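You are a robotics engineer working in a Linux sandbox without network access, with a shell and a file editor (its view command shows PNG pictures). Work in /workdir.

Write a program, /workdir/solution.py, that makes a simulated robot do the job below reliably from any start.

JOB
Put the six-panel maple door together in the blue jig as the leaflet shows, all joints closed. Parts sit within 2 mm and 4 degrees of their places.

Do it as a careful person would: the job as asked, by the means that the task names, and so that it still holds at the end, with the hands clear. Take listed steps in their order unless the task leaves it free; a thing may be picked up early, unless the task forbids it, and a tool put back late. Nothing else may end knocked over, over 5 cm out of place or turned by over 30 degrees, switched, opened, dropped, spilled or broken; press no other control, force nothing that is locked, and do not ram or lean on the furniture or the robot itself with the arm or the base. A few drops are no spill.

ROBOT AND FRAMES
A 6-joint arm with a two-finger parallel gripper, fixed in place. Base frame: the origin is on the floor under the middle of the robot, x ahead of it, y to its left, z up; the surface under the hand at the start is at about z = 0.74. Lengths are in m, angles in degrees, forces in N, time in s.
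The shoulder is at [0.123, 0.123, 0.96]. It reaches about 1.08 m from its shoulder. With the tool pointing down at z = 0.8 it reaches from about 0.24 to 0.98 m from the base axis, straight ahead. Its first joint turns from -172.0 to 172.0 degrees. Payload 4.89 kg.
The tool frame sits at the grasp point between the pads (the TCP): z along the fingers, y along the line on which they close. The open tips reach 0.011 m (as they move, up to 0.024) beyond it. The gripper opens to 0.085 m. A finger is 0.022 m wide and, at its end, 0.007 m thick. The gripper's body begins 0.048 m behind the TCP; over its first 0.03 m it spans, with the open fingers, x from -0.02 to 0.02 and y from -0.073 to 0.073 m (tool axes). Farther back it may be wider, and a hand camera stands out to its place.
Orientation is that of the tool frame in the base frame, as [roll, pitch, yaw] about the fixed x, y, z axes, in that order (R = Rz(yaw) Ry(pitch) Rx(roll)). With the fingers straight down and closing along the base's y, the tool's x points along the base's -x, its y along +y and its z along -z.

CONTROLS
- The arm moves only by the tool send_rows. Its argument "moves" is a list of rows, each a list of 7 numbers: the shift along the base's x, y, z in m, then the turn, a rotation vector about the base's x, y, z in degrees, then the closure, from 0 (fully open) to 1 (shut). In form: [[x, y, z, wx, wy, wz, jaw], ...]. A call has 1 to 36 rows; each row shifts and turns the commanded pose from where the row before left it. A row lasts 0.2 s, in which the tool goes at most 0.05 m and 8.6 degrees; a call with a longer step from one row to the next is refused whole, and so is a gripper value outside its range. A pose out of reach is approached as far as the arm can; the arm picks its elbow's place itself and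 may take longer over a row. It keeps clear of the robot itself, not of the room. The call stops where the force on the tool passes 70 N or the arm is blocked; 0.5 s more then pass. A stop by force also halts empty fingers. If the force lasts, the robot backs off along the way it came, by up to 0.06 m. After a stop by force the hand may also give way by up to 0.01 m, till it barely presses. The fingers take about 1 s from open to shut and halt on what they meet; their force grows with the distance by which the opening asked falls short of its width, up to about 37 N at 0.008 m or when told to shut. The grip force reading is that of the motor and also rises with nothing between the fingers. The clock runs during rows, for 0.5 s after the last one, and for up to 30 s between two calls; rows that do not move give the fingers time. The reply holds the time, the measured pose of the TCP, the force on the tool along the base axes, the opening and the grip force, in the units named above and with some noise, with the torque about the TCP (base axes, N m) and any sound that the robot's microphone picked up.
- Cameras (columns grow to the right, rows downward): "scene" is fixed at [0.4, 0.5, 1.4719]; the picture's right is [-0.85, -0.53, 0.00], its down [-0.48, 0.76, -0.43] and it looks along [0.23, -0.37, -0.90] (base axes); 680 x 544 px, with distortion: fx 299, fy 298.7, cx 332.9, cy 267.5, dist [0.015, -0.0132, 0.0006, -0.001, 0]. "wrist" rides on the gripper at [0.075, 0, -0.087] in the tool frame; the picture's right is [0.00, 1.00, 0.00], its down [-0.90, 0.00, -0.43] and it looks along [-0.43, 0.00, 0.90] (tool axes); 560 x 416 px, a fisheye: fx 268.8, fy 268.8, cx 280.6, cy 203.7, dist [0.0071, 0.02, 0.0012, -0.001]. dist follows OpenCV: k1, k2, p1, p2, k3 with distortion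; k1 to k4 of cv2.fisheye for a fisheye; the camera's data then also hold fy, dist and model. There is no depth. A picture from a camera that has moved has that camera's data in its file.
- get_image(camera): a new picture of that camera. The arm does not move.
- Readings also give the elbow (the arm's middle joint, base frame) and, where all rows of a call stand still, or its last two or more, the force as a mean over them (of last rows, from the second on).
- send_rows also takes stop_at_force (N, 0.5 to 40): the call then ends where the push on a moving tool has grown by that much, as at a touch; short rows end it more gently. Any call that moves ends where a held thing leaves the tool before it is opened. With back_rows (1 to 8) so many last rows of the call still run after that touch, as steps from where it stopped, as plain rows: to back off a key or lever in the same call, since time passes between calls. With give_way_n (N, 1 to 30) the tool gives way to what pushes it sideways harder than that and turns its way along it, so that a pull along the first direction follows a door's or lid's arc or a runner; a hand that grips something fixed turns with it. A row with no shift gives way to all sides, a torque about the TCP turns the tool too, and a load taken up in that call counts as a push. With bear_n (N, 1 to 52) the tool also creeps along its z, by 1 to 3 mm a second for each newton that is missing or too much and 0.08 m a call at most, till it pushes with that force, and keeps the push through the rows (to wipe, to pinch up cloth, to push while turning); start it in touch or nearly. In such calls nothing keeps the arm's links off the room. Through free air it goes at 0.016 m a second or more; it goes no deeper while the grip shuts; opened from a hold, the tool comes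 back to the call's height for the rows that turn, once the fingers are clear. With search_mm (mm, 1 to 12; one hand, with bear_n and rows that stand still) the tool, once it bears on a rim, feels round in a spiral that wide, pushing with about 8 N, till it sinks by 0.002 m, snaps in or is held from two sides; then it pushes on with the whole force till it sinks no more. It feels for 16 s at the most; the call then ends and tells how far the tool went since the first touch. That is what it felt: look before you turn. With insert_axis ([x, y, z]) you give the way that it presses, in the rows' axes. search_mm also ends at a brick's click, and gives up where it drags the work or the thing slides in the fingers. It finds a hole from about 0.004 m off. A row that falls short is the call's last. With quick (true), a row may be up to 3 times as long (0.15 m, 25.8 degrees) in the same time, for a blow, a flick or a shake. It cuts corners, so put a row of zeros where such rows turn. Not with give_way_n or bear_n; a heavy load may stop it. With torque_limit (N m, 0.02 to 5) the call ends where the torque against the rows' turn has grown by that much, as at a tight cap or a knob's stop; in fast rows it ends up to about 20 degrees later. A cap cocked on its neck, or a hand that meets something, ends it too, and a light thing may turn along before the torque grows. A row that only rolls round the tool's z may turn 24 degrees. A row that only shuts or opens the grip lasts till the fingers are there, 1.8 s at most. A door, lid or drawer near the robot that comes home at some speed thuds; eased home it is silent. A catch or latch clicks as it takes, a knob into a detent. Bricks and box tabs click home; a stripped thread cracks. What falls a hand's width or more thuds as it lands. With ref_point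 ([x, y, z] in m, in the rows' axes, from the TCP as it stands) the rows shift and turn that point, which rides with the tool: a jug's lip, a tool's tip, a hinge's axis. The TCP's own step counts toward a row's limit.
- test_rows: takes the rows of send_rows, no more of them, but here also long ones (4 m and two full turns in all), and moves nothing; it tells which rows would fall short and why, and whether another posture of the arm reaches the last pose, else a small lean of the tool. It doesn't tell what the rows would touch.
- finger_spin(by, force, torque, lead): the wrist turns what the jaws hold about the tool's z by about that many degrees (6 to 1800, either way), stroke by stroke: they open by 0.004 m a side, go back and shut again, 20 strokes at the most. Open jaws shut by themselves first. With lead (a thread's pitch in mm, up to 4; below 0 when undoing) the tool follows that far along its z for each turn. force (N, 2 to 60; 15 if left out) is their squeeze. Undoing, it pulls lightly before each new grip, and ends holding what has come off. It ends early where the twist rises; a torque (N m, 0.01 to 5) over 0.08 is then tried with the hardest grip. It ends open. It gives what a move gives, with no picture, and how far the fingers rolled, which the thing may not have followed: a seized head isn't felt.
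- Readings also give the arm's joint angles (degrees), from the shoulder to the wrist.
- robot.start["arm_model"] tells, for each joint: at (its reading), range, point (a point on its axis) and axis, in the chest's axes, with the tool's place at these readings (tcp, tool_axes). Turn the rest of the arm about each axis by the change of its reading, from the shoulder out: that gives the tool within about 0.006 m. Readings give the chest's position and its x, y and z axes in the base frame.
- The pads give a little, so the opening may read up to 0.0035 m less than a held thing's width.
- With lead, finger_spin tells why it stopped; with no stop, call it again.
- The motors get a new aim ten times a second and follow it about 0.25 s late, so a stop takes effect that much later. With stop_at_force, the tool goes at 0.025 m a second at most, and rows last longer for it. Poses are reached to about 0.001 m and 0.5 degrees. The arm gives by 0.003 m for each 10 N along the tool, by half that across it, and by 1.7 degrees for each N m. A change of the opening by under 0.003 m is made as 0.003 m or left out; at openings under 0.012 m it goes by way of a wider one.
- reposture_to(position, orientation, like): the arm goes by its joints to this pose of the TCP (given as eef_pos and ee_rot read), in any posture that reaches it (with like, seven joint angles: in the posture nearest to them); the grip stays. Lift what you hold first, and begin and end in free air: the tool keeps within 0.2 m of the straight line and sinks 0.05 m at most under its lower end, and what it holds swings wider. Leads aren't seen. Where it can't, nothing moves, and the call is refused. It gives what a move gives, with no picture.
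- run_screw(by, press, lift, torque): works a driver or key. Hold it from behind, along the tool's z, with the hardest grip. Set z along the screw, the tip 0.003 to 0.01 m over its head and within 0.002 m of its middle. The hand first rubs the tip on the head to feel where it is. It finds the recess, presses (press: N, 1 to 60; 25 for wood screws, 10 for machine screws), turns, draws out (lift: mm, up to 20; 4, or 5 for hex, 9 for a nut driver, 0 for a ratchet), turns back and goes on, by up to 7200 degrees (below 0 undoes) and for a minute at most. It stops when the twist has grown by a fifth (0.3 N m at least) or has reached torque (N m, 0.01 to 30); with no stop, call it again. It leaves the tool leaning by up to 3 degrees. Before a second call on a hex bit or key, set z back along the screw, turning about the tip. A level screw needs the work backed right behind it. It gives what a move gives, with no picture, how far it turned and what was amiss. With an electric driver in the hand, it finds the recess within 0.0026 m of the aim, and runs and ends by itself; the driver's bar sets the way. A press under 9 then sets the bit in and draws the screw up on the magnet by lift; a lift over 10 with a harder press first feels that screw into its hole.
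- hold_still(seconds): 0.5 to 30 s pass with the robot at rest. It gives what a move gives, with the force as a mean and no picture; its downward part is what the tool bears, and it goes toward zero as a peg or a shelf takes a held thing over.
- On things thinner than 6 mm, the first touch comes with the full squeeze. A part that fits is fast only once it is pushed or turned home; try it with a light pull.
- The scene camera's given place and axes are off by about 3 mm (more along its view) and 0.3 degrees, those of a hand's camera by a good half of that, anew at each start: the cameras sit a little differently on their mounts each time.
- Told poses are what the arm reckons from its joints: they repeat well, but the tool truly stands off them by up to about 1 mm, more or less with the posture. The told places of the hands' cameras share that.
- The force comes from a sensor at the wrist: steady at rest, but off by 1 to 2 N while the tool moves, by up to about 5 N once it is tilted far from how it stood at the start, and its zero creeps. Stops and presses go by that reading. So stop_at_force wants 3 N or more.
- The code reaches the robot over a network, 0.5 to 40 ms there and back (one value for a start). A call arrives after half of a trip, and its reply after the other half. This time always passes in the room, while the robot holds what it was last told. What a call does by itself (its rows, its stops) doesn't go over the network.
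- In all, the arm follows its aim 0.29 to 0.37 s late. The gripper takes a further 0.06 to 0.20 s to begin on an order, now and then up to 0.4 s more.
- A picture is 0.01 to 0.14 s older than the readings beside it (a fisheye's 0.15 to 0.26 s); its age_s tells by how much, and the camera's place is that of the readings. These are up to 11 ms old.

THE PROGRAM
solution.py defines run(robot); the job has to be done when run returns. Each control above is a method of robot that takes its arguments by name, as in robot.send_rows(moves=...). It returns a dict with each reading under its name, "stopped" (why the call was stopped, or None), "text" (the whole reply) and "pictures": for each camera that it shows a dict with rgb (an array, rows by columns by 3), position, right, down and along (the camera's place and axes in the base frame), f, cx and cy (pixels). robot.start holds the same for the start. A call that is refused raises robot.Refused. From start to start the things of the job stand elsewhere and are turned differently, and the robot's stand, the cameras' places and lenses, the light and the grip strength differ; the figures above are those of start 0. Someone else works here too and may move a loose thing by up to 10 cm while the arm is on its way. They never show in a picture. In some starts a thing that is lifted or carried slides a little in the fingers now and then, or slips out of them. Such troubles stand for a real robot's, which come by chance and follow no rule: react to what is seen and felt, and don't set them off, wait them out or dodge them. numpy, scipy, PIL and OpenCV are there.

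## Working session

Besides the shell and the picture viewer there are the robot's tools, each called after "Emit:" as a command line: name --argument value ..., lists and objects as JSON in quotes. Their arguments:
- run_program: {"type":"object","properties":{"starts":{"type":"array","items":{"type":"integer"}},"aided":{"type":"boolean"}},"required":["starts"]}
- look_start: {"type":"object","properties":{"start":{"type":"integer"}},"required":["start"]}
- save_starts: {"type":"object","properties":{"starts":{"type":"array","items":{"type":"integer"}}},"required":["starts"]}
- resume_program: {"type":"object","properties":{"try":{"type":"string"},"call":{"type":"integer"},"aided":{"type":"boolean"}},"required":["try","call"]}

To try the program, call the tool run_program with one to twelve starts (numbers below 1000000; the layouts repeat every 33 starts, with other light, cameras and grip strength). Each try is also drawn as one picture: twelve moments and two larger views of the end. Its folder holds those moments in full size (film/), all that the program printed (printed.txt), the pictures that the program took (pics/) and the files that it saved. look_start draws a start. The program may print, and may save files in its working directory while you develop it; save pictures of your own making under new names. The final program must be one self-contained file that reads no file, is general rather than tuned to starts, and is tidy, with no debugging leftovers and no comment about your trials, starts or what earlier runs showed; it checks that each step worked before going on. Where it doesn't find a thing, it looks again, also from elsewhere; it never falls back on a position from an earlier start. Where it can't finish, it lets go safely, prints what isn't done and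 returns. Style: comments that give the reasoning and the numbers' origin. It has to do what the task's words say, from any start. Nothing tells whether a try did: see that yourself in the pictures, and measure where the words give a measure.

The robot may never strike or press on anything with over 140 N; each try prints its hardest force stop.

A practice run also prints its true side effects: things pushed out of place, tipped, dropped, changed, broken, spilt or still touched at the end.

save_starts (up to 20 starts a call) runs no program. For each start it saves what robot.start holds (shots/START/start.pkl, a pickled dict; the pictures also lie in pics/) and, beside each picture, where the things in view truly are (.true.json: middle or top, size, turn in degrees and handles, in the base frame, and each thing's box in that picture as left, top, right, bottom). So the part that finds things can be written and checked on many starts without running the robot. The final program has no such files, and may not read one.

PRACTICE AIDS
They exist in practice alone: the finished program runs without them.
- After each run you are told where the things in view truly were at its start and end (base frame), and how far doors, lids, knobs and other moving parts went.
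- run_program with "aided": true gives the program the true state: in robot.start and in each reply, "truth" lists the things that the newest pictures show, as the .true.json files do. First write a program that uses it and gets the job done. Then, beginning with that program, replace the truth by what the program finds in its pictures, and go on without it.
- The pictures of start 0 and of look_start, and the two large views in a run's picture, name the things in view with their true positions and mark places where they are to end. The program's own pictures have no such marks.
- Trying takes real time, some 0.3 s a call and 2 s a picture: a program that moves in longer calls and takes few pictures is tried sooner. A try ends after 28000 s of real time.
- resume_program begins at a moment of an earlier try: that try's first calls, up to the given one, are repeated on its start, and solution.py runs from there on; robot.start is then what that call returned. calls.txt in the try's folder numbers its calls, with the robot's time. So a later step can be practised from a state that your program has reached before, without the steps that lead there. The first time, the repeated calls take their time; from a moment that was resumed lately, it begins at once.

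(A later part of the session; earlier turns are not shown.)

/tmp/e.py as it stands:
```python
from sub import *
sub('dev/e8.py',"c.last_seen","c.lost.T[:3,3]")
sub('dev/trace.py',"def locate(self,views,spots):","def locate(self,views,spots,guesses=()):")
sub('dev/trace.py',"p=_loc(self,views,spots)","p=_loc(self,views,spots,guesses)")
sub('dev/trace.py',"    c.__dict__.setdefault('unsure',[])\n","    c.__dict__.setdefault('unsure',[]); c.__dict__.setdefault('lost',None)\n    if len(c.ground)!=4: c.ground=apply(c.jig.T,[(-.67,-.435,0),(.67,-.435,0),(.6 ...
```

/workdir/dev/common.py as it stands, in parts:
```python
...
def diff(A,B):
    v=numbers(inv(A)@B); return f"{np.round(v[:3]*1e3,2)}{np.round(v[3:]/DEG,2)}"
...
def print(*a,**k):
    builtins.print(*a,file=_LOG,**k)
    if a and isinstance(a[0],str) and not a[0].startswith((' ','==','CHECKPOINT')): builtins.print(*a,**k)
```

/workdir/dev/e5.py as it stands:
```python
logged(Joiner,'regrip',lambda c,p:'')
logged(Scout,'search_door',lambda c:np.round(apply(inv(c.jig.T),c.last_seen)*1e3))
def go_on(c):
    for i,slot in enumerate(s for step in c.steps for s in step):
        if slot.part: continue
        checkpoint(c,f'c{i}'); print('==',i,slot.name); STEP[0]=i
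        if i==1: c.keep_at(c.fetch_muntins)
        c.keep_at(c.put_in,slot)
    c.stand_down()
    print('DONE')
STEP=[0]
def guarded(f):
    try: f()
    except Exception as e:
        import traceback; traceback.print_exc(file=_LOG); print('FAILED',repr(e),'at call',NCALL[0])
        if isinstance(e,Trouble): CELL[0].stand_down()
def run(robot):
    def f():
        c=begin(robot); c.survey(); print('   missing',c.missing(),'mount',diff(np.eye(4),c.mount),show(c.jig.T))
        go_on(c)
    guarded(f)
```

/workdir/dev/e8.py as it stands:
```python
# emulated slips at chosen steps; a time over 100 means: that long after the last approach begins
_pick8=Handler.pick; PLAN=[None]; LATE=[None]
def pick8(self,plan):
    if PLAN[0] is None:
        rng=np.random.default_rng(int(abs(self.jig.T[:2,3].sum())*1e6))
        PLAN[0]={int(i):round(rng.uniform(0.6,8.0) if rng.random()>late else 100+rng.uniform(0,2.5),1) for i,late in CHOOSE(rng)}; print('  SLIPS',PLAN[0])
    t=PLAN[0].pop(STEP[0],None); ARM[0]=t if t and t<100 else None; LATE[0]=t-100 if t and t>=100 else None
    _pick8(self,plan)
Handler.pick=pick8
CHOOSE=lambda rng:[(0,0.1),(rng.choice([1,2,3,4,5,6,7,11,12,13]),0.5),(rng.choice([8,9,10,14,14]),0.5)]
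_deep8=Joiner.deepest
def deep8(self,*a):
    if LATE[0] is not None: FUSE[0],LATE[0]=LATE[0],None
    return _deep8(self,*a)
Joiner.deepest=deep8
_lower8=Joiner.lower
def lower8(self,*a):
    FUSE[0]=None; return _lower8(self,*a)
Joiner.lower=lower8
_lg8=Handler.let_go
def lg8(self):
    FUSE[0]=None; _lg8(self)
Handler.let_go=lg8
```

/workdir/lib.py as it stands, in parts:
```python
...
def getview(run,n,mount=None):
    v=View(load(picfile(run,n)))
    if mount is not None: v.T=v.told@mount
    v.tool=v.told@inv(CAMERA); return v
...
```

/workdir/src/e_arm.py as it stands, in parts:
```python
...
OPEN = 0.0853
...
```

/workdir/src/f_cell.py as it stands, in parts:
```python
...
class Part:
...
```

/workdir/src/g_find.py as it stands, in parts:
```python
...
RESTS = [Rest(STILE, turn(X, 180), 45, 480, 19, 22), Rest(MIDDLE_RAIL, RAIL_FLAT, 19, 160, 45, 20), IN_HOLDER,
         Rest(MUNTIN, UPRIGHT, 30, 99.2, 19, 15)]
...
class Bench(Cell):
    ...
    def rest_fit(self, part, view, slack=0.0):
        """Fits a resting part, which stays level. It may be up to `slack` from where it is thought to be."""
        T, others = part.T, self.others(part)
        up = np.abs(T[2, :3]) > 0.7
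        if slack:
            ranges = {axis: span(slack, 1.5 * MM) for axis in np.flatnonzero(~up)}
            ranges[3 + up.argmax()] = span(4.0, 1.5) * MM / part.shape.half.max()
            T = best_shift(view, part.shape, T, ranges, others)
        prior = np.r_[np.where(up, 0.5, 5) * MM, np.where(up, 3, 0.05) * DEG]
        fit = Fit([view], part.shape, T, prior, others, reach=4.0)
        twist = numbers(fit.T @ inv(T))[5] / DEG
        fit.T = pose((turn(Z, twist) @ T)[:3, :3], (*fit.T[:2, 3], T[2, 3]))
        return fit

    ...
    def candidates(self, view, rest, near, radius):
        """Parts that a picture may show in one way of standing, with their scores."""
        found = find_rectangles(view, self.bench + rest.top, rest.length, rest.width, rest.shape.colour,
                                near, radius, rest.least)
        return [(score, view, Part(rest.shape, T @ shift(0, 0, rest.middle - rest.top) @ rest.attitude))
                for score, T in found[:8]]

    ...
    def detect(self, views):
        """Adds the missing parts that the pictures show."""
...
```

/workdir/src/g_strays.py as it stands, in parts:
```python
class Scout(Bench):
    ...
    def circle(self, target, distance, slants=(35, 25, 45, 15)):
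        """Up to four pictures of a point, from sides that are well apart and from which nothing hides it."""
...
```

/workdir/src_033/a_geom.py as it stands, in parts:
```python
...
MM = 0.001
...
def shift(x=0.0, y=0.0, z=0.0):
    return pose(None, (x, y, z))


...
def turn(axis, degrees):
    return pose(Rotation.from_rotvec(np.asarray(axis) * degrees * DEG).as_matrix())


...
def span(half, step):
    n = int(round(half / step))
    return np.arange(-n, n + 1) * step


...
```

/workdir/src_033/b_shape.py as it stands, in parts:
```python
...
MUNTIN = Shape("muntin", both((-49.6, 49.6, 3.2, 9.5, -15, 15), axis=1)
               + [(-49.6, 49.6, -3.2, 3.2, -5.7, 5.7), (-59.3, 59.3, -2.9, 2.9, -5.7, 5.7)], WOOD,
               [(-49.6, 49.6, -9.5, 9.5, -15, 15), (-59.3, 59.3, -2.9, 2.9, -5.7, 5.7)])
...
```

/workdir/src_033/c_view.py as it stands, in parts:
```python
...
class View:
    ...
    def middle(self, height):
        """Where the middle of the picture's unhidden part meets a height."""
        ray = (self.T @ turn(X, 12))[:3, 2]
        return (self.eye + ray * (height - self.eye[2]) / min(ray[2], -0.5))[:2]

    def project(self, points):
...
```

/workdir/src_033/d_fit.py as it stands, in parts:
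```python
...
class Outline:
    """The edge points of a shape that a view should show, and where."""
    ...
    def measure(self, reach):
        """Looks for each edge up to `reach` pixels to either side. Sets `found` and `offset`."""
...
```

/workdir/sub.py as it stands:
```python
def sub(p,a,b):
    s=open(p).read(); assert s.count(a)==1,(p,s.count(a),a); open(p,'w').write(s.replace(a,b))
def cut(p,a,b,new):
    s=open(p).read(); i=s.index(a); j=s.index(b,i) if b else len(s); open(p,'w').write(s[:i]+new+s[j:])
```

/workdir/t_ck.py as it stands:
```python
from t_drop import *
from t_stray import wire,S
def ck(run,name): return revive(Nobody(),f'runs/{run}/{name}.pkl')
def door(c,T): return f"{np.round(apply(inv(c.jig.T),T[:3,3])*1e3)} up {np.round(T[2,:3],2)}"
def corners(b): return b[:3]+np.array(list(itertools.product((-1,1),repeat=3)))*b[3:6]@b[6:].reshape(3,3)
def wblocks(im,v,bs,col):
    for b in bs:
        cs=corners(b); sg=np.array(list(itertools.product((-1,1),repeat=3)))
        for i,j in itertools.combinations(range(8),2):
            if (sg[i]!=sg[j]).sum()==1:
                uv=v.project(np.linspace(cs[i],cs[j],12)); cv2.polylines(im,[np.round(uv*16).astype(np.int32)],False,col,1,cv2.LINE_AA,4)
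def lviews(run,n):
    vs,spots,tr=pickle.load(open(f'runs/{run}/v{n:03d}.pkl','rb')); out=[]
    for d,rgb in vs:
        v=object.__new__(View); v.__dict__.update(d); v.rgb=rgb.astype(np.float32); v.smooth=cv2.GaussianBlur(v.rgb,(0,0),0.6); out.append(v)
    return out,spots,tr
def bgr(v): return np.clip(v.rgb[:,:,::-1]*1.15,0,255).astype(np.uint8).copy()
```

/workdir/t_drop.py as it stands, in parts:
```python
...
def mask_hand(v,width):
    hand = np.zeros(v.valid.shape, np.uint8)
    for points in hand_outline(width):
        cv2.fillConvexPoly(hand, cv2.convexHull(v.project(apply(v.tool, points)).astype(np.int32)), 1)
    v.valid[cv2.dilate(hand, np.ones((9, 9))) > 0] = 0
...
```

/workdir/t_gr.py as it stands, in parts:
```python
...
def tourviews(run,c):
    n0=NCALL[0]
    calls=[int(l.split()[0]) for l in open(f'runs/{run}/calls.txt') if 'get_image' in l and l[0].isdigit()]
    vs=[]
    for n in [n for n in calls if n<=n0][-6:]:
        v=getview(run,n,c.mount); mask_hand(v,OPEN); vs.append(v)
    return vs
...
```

```bash
cd /workdir && sed -i "s#sub('dev/e8.py'#sub('dev/e5.py'#" /tmp/e.py && PYTHONPATH=. python3 /tmp/e.py; cat > t_m2.py <<'EOF'
from t_ck import *
run='033_start134'; c=ck(run,'c0'); v=getview(run,20,c.mount); mask_hand(v,OPEN)
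T=shift(1.074,0.141,c.bench+0.015)@turn(Z,150)
for s,_,p in c.candidates(v,RESTS[3],v.middle(c.bench),0.3)+[(0,0,Part(MUNTIN,T))]:
    if np.linalg.norm(p.T[:2,3]-T[:2,3])>0.05: continue
    for slack in (0,0.014):
        f=c.rest_fit(p,v,slack); print(round(s),diff(T,p.T),'->',diff(T,f.T),round(f.support,2),f.count,round(f.score,2))
im=cv2.resize(bgr(v),None,fx=6,fy=6,interpolation=cv2.INTER_CUBIC); o=Outline(v,MUNTIN,f.T); o.measure(1.25)
for p,g in zip(o.uv,o.found): cv2.circle(im,tuple(int(x) for x in (p+.5)*6),2,(0,255,0) if g else (0,0,255),-1)
u=(v.project(T[None,:3,3])[0]*6).astype(int); cv2.imwrite('view/a.png',im[u[1]-230:u[1]+230,u[0]-250:u[0]+250])
EOF
python3 t_m2.py
```

```text
17 [-4.01  6.01  0.  ][ 0.  0. 12.] -> [0.97 6.6  0.  ][0.   0.   9.73] 0.29 43 0.32
17 [-4.01  6.01  0.  ][ 0.  0. 12.] -> [ 2.11 -3.64  0.  ][0.   0.   6.32] 0.27 41 0.39
16 [16.41  6.81  0.  ][  0.   0. -12.] -> [15.9  5.5  0. ][ 0.    0.   -9.75] 0.25 38 0.18
16 [16.41  6.81  0.  ][  0.   0. -12.] -> [2.5 7.  0. ][ 0.    0.   -8.65] 0.28 38 0.24
0 [0. 0. 0.][0. 0. 0.] -> [1.91 0.56 0.  ][0.  0.  0.4] 0.97 122 0.86
0 [0. 0. 0.][0. 0. 0.] -> [1.92 0.55 0.  ][0.  0.  0.4] 0.97 122 0.86
```

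View /workdir/view/a.png

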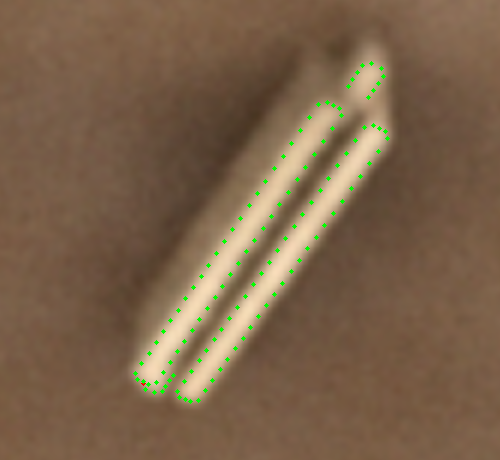

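```bash
cd /workdir && cat > /tmp/e.py <<'EOF'
from sub import *
sub('src/g_find.py',"span(4.0, 1.5) * MM / part.shape.half.max()","span(slack, 1.5 * MM) / part.shape.half.max()")
EOF
PYTHONPATH=. python3 /tmp/e.py; cat > t_det3.py <<'EOF'
from t_gr import *
runs=[f.split('/')[1] for f in sorted(glob.glob('runs/0[23][3-8]_*/c0.pkl')) if int(f[5:8])>=28]
for run in runs[int(sys.argv[1])::2]:
    c=ck(run,'c0'); vs=tourviews(run,c); old=c.parts; c.parts=[]; c.holder=[]; t0=time.time(); c.detect(vs)
    d=max(min(np.linalg.norm(o.T[:3,3]-p.T[:3,3]) for p in c.parts) for o in old)
    print(run[2:].replace('start',''),len(old),len(c.parts),f'{d*1e3:.1f} {time.time()-t0:.0f}s',end=' | ',flush=True)
EOF
(timeout 560 python3 t_det3.py 0 > /tmp/o0 &  timeout 560 python3 t_det3.py 1 > /tmp/o1; wait); cat /tmp/o0 /tmp/o1
```

```text
8_100 15 15 0.0 8s | 8_102 15 15 0.0 8s | 8_104 14 14 0.0 7s | 8_106 14 14 0.0 7s | 8_110 15 15 0.0 6s | 8_113 15 15 0.0 6s | 3_132 15 15 0.0 5s | 3_134 14 15 0.0 6s | 3_136 15 15 0.0 7s | 3_138 15 15 0.0 7s | 3_142 15 15 0.0 7s | 3_144 15 15 0.0 7s | 8_101 15 15 0.0 9s | 8_103 15 15 0.0 7s | 8_105 12 12 0.0 7s | 8_109 15 15 0.0 6s | 8_111 14 14 0.0 7s | 8_99 15 15 0.0 6s | 3_133 15 15 0.0 5s | 3_135 15 15 0.0 6s | 3_137 15 15 0.1 6s | 3_139 15 15 0.0 6s | 3_143 15 15 0.0 6s | 3_146 15 15 0.0 7s | 
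```

```bash
cd /workdir && ls && wc -l src/*.py && cat build.py && ls dev && ls runs | tail -15
```

```text
ba.py
build.py
dev
ev.sh
ev2.sh
lib.py
log.sh
low.sh
meas.py
mont.py
pics
res.sh
runs
shots
solution.py
src
src_022
src_025
src_026
src_028
src_033
start0
stats.py
sub.py
t_arm.py
t_cal.py
t_ck.py
t_col.py
t_col2.py
t_col3.py
t_col4.py
t_det.py
t_det2.py
t_det3.py
t_drop.py
t_face.py
t_fence.py
t_fence2.py
t_fence3.py
t_find.py
t_flat.py
t_gr.py
t_gr2.py
t_gr3.py
t_hold.py
t_hold2.py
t_hold3.py
t_hold4.py
t_hold5.py
t_hold6.py
t_hold7.py
t_hold8.py
t_hold9.py
t_jig.py
t_m.py
t_m2.py
t_mask.py
t_mun.py
t_nudge.py
t_one.py
t_plan.py
t_plan2.py
t_plan3.py
t_plan4.py
t_prep.py
t_prof.py
t_reach.py
t_rep.py
t_route.py
t_sh.py
t_sh2.py
t_sh3.py
t_stray.py
t_sw.py
t_top.py
t_view.py
tools.py
trace.txt
view
   110 src/a_geom.py
   141 src/b_shape.py
    66 src/c_view.py
   174 src/d_fit.py
    94 src/d_silhouette.py
   175 src/e_arm.py
   163 src/f_cell.py
   247 src/g_find.py
   157 src/g_strays.py
   316 src/h_plan.py
   485 src/i_job.py
  2128 total
import sys,glob
parts=sorted(glob.glob('/workdir/src/[a-y]_*.py'))
src=''.join(open(p).read() for p in parts)
if len(sys.argv)>1:
    for n in ['common','trace']+sys.argv[1:]: src+='\n\n'+open(f'/workdir/dev/{n}.py').read()
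compile(src,'solution','exec')
open('/workdir/solution.py','w').write(src); print(len(src.splitlines()),'lines')
common.py
drop.py
e1.py
e2.py
e3.py
e4.py
e5.py
e6.py
e7.py
e8.py
e9.py
r.py
trace.py
x1.py
x2.py
x3.py
030_start101
031_start101
032_start111
033_start132
033_start133
033_start134
033_start135
033_start136
033_start137
033_start138
033_start139
033_start142
033_start143
033_start144
033_start146
```

```bash
cd /workdir && cat src/a_geom.py src/b_shape.py src/c_view.py
```

```text
import contextlib
import functools
import itertools

import cv2
import numpy as np
from scipy.ndimage import maximum_filter
from scipy.spatial.transform import Rotation

MM = 0.001
DEG = np.pi / 180
X, Y, Z = np.eye(3)


# ---------------------------------------------------------------- poses (4 x 4 matrices)

def pose(rot=None, at=(0, 0, 0)):
    T = np.eye(4)
    if rot is not None:
        T[:3, :3] = rot
    T[:3, 3] = at
    return T


def shift(x=0.0, y=0.0, z=0.0):
    return pose(None, (x, y, z))


def lifted(T, height):
    return shift(0, 0, height) @ T


def turn(axis, degrees):
    return pose(Rotation.from_rotvec(np.asarray(axis) * degrees * DEG).as_matrix())


def motion(v):
    """The pose for six numbers: a shift (m) and a rotation vector (rad)."""
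    return pose(Rotation.from_rotvec(v[3:6]).as_matrix(), v[:3])


def numbers(T):
    """The inverse of motion()."""
    return np.r_[T[:3, 3], Rotation.from_matrix(T[:3, :3]).as_rotvec()]


def inv(T):
    return pose(T[:3, :3].T, -T[:3, :3].T @ T[:3, 3])


def apply(T, points):
    return np.asarray(points) @ T[:3, :3].T + T[:3, 3]


def unit(v):
    return v / np.maximum(np.linalg.norm(v, axis=-1, keepdims=True), 1e-12)


def heading(v):
    return np.arctan2(v[1], v[0]) / DEG


def spread(x, y, z, rx, ry, rz):
    """Six standard deviations, given in mm and degrees."""
    return np.array([x * MM, y * MM, z * MM, rx * DEG, ry * DEG, rz * DEG])


def span(half, step):
    n = int(round(half / step))
    return np.arange(-n, n + 1) * step


def between(A, B, share):
    """The pose a share of the way from A to B: a straight shift and an even turn."""
    step = Rotation.from_matrix(B[:3, :3] @ A[:3, :3].T).as_rotvec()
    return pose(Rotation.from_rotvec(step * share).as_matrix() @ A[:3, :3],
                A[:3, 3] + share * (B[:3, 3] - A[:3, 3]))


def apart(A, B):
    """The distance (m) and the angle (degrees) between two poses."""
    v = numbers(inv(A) @ B)
    return np.linalg.norm(v[:3]), np.linalg.norm(v[3:]) / DEG


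def pointing_down(yaw, tilt=0.0):
    """The hand with its camera toward `yaw`; `tilt` swings the fingers toward the camera's side."""
    return turn(Z, yaw) @ turn(Y, -tilt) @ turn(X, 180)


def blocks(boxes, T):
    """Boxes ((low, high) on each axis) standing at T, as rows of centre, half sizes and axes."""
    boxes = np.asarray(boxes, float).reshape(-1, 3, 2)
    return np.c_[apply(T, boxes.mean(2)), np.ptp(boxes, axis=2) / 2, np.tile(T[:3, :3].T.ravel(), (len(boxes), 1))]


def clearance(a, b, enough=0.05):
    """The least gap between two sets of blocks, by their separating axes; below zero if they cut."""
    reach = np.linalg.norm(a[:, 3:6], axis=1)[:, None] + enough
    local = np.einsum("bij,abj->abi", b[:, 6:].reshape(-1, 3, 3), a[:, None, :3] - b[:, :3])
    i, j = np.nonzero(np.linalg.norm(np.maximum(np.abs(local) - b[:, 3:6], 0), axis=2) < reach)
    if not len(i):
        return enough
    a, b = a[i], b[j]
    A, B = a[:, 6:].reshape(-1, 3, 3), b[:, 6:].reshape(-1, 3, 3)
    axes = np.concatenate([A, B, unit(np.cross(A[:, :, None], B[:, None]).reshape(-1, 9, 3) + 1e-9)], 1)
    gap = (np.abs(axes @ (a[:, :3] - b[:, :3])[..., None])
           - np.abs(axes @ A.transpose(0, 2, 1)) @ a[:, 3:6, None]
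           - np.abs(axes @ B.transpose(0, 2, 1)) @ b[:, 3:6, None])
    return min(enough, gap.max(1).min())


# ---------------------------------------------------------------- shapes

class Shape:
    """A solid made of boxes (x0, x1, y0, y1, z0, z1, in mm) with points along its outer edges.

    Each point has the direction of its edge and the normals of the two faces that meet there.
    """

    def __init__(self, name, boxes, colour, hull=None, step=4.0):
        self.name, self.kind, self.colour = name, name.split()[-1], colour
        boxes = np.sort(np.array(boxes, float).reshape(-1, 3, 2), axis=2)
        self.boxes = boxes * MM
        self.half = np.abs(self.boxes).max(axis=(0, 2))
        self.length = np.eye(3)[self.half.argmax()]
        # Fewer boxes round it, to keep clear of.
        self.hull = np.sort(np.reshape(hull, (-1, 3, 2)), axis=2) * MM if hull else np.c_[-self.half, self.half][None]
        cuts = [np.unique(boxes[:, a]) for a in range(3)]
        full = np.zeros([len(c) + 1 for c in cuts], bool)       # cells, with an empty border
        for box in boxes:
            full[tuple(slice(*(np.searchsorted(cuts[a], box[a]) + 1)) for a in range(3))] = True
        self.edges = []
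        for a in range(3):
            b, c = (a + 1) % 3, (a + 2) % 3
            cells = full.transpose(a, b, c)
            for j, k in itertools.product(range(len(cuts[b])), range(len(cuts[c]))):
                four = cells[:, j:j + 2, k:k + 2].reshape(-1, 4)
                corner = np.where(four.sum(1) == 1, four.argmax(1), -1)
                for which, run in itertools.groupby(range(len(corner)), corner.__getitem__):
                    if which >= 0:
                        run = list(run)
                        ends = np.zeros((2, 3))
                        ends[:, a] = cuts[a][run[0] - 1], cuts[a][run[-1]]
                        ends[:, b], ends[:, c] = cuts[b][j], cuts[c][k]
                        self.edges.append((ends, np.eye(3)[b] * (1 - 2 * (which // 2)),
                                           np.eye(3)[c] * (1 - 2 * (which % 2))))
        rows = []
        for index, (ends, n1, n2) in enumerate(self.edges):
            length = np.linalg.norm(ends[1] - ends[0])
            if length < 1:
                continue
            # Short edges get more than their share: they alone fix a long part lengthwise.
            count = int(max(2, min(length / 2.0, 6), length / step))
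            margin = min(1.5, length / 3) / length
            for t in np.linspace(margin, 1 - margin, count):
                rows.append(np.r_[(ends[0] + t * (ends[1] - ends[0])) * MM,
                                  (ends[1] - ends[0]) / length, n1, n2, index])
        rows = np.array(rows)
        self.points, self.along, self.n1, self.n2 = (rows[:, i:i + 3] for i in (0, 3, 6, 9))
        self.edge = rows[:, 12].astype(int)

    def skin(self):
        """Points spread over the hull, and for each its outward normal times its share of the area."""
        size = np.ptp(self.hull, axis=2)
        step, points, normals = np.sqrt(2 * (size * np.roll(size, 1, 1)).sum() / 160), [], []
        for box, axis, side in itertools.product(self.hull, range(3), (0, 1)):
            counts = np.where(np.arange(3) == axis, 1, np.ceil(np.ptp(box, axis=1) / step)).astype(int)
            face = np.array(list(itertools.product(*(np.linspace(*ends, 2 * n + 1)[1::2] for ends, n in zip(box, counts)))))
            face[:, axis] = box[axis, side]
            inside = ((face[:, None] > self.hull[..., 0] + 1e-6) & (face[:, None] < self.hull[..., 1] - 1e-6)).all(2).any(1)
            area = np.prod(np.delete(np.ptp(box, axis=1), axis)) / len(face)
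            points += list(face[~inside])
            normals += [np.eye(3)[axis] * (2 * side - 1) * area] * (~inside).sum()
        return np.array(points), np.array(normals)

    def hides(self, T, eye, points):
        """Which of the points (base frame) this solid, standing at T, hides from the eye."""
        back = inv(T)
        start = apply(back, eye)
        ray = apply(back, points) - start
        ray = np.where(np.abs(ray) < 1e-9, 1e-9, ray)
        t = (self.boxes[None] - start[None, None, :, None]) / ray[:, None, :, None]
        enter, leave = t.min(3).max(2), t.max(3).min(2)
        limit = 1 - 0.3 * MM / np.linalg.norm(ray, axis=1, keepdims=True)
        return ((enter < leave) & (enter < limit) & (leave > 0)).any(1)


def both(*boxes, axis):
    """The boxes and their mirror images along an axis."""
    sign = np.ones(6)
    sign[2 * axis:2 * axis + 2] = -1
    return [np.array(b) * s for b in boxes for s in (np.ones(6), sign)]


# Weights on red, green and blue that make a material stand out from the brown bench and its
# grey highlights.
WOOD = np.array([0.6, 0.7, -0.85], np.float32)
BLUE = np.array([-0.55, 0.25, 0.85], np.float32)

# The parts' sizes, fitted to close pictures from many sides. Every part has its thickness along y.
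# Grooves are 6.4 wide and 10 deep, tenons and panels 5.8 thick, so a joint has 0.3 mm of play a side.
STILE = Shape("stile", both((-240, 240, 3.2, 9.5, -22.5, 22.5), axis=1)
              + both((230.3, 240, -3.2, 3.2, -22.5, 22.5), (85.3, 204.7, -3.2, 3.2, -22.5, 12.5), axis=0)
              + [(-59.7, 59.7, -3.2, 3.2, -22.5, 12.5), (-240, 240, -3.2, 3.2, -22.5, -2.5)], WOOD)
RAIL_BOXES = (both((-22.5, 22.5, 3.2, 9.5, -80, 80), axis=1)
              + both((-12.4, 12.4, -2.9, 2.9, 80, 104), axis=2) + [(-12.5, 12.5, -3.2, 3.2, -80, 80)])
RAIL_HULL = [(-22.5, 22.5, -9.5, 9.5, -80, 80), (-12.4, 12.4, -2.9, 2.9, -104, 104)]
MIDDLE_RAIL = Shape("middle rail", RAIL_BOXES, WOOD, RAIL_HULL)
END_RAIL = Shape("end rail", RAIL_BOXES + [(-22.5, -12.5, -3.2, 3.2, -80, 80)], WOOD, RAIL_HULL)    # groove at +x
MUNTIN = Shape("muntin", both((-49.6, 49.6, 3.2, 9.5, -15, 15), axis=1)
               + [(-49.6, 49.6, -3.2, 3.2, -5.7, 5.7), (-59.3, 59.3, -2.9, 2.9, -5.7, 5.7)], WOOD,
               [(-49.6, 49.6, -9.5, 9.5, -15, 15), (-59.3, 59.3, -2.9, 2.9, -5.7, 5.7)])
PANEL = Shape("panel", [(-59.3, 59.3, -2.85, 2.85, -41.7, 41.7)], WOOD)
# The jig's origin is on the bench under its middle: a plate, two pairs of cheeks and two end stops.
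# The figures are those of its bevelled edges as they show in pictures.
JIG_BOXES = ([(-274.7, 274.7, -44.5, 44.5, 0, 11.1)]
             + both(*both((155.3, 224.8, 10.1, 28.7, 11.1, 37.4), axis=1), (240.9, 261.8, -19.7, 19.7, 11.1, 37.4), axis=0))
JIG = Shape("jig", JIG_BOXES, BLUE, JIG_BOXES)


def finger_tip(width):
    """How far the finger tips reach past the TCP: they swing on links 57 mm long."""
    return 0.024 - 0.057 * (1 - np.sqrt(1 - (max(width / 2 - 0.006, 0) / 0.057) ** 2))


def hand_boxes(width):
    """The gripper in the tool frame at an opening, measured in pictures of it."""
    w, tip = max(width, 0.0) / 2 / MM, finger_tip(width) / MM
    boxes = (both((-11, 11, w, w + 7.5, tip - 38, tip), (-8, 8, w, w + 14, tip - 45, tip - 7),
                 (-19.5, 19.5, min(w, 12), w + 30, tip - 60, tip - 38), axis=1)
            + [(-19.5, 19.5, -64 - w / 4, 64 + w / 4, -105, min(tip - 60, -48)),     # knuckles
               (-38, 38, -38, 38, -200, -105),                                        # body
               (-55, -35, -26, 26, -120, -81),                                        # box on its back
               (35, 70, -6, 6, -130, -98), (64, 99, -13, 13, -119, -86)])             # camera
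    return np.reshape(boxes, (-1, 3, 2)) * MM


def hand_outline(width):
    """Sets of points (tool frame) whose hulls cover the gripper in the wrist camera's picture."""
    w, tip = max(width, 0.0) / 2 / MM, finger_tip(width) / MM
    pad = [(11, w, tip), (11, w + 8, tip), (11, w, tip - 38), (8, w + 15, tip - 8), (8, w + 24, tip - 40)]
    inner = [(19.5, w + 2, tip - 43), (19.5, w + 10, tip - 35), (19.5, w + 20, tip - 40), (19.5, 6, -85), (19.5, 24, -85)]
    outer = [(10, w + 10, tip - 45), (10, w + 28, tip - 27), (10, w + 38, tip - 35), (10, 62 + w / 3, -78), (10, 30, -90)]
    palm = [(18, 0, -53), (18, 25, -53), (18, 45, -62), (30, 45, -90), (30, 0, -90)]
    sets = []
    for corners, side in itertools.product((pad, inner, outer, palm), (-1, 1)):
        points = np.vstack([np.array(corners) * [x, side, 1] for x in (-1, 1)]) * MM
        sets.append(np.vstack([(points[:, None] * t + points * (1 - t)).reshape(-1, 3) for t in (0.25, 0.5)]))
    return sets


# ---------------------------------------------------------------- pictures

class View:
    """One picture with its camera. `told` is the camera's pose as the robot gives it."""

    def __init__(self, picture):
        self.rgb = np.asarray(picture["rgb"], np.float32)
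        u, _, vt = np.linalg.svd(np.stack([picture[k] for k in ("right", "down", "along")], 1))
        self.told = pose(u @ vt, picture["position"])
        self.T = self.told
        self.f = np.array([picture["f"], picture.get("fy", picture["f"])])
        self.centre = np.array([picture["cx"], picture["cy"]])
        self.dist = np.asarray(picture["dist"], float)
        self.fisheye = picture["model"] == "fisheye"
        self.smooth = cv2.GaussianBlur(self.rgb, (0, 0), 0.6)
        self.valid = np.ones(self.rgb.shape[:2], np.uint8)
        self.valid[:3] = self.valid[-3:] = self.valid[:, :3] = self.valid[:, -3:] = 0
        if self.fisheye:
            v, u = np.indices(self.valid.shape)
            # The lens's image circle ends about 1.07 focal lengths from the centre.
            self.valid[np.hypot(u - self.centre[0], v - self.centre[1]) > 1.04 * self.f[0]] = 0

    @property
    def eye(self):
        return self.T[:3, 3]

    def middle(self, height):
        """Where the middle of the picture's unhidden part meets a height."""
        ray = (self.T @ turn(X, 12))[:3, 2]
        return (self.eye + ray * (height - self.eye[2]) / min(ray[2], -0.5))[:2]

    def project(self, points):
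        c = (points - self.eye) @ self.T[:3, :3]
        k = self.dist
        if self.fisheye:
            r = np.maximum(np.hypot(c[..., 0], c[..., 1]), 1e-9)
            t = np.minimum(np.arctan2(r, c[..., 2]), 1.5)
            t2 = t * t
            bent = t * (1 + t2 * (k[0] + t2 * (k[1] + t2 * (k[2] + t2 * k[3]))))
            return c[..., :2] * (bent / r)[..., None] * self.f + self.centre
        x, y = (np.clip(c[..., i] / np.maximum(c[..., 2], 1e-3), -1.7, 1.7) for i in (0, 1))
        r2 = x * x + y * y
        q = 1 + r2 * (k[0] + r2 * (k[1] + r2 * k[4]))
        return np.stack([x * q + 2 * k[2] * x * y + k[3] * (r2 + 2 * x * x),
                         y * q + 2 * k[3] * x * y + k[2] * (r2 + 2 * y * y)], -1) * self.f + self.centre

    def rays(self):
        """The direction of every second pixel."""
        v, u = np.indices(self.valid.shape)[:, ::2, ::2]
        flat, t = (np.dstack([u, v]) - self.centre) / self.f, np.linspace(0, 1.4, 200)
        angle = np.interp(np.linalg.norm(flat, axis=2), t * np.polyval(np.r_[self.dist[::-1], 1], t * t), t)
        return np.dstack([unit(flat) * np.sin(angle)[..., None], np.cos(angle)]) @ self.T[:3, :3].T

    def shows(self, uv):
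        return sample(self.valid, uv, cv2.INTER_NEAREST) > 0


def sample(image, uv, mode=cv2.INTER_LINEAR):
    """The image's values at pixel places of any array shape; zero outside."""
    flat = np.asarray(uv, np.float32).reshape(-1, 2)
    padded = np.zeros((len(flat) // 1000 * 1000 + 1000, 2), np.float32)   # remap limits a side's length
    padded[:len(flat)] = flat
    out = cv2.remap(image, padded.reshape(-1, 1000, 2), None, mode)
    return out.reshape((-1,) + image.shape[2:])[:len(flat)].reshape(uv.shape[:-1] + image.shape[2:])
```

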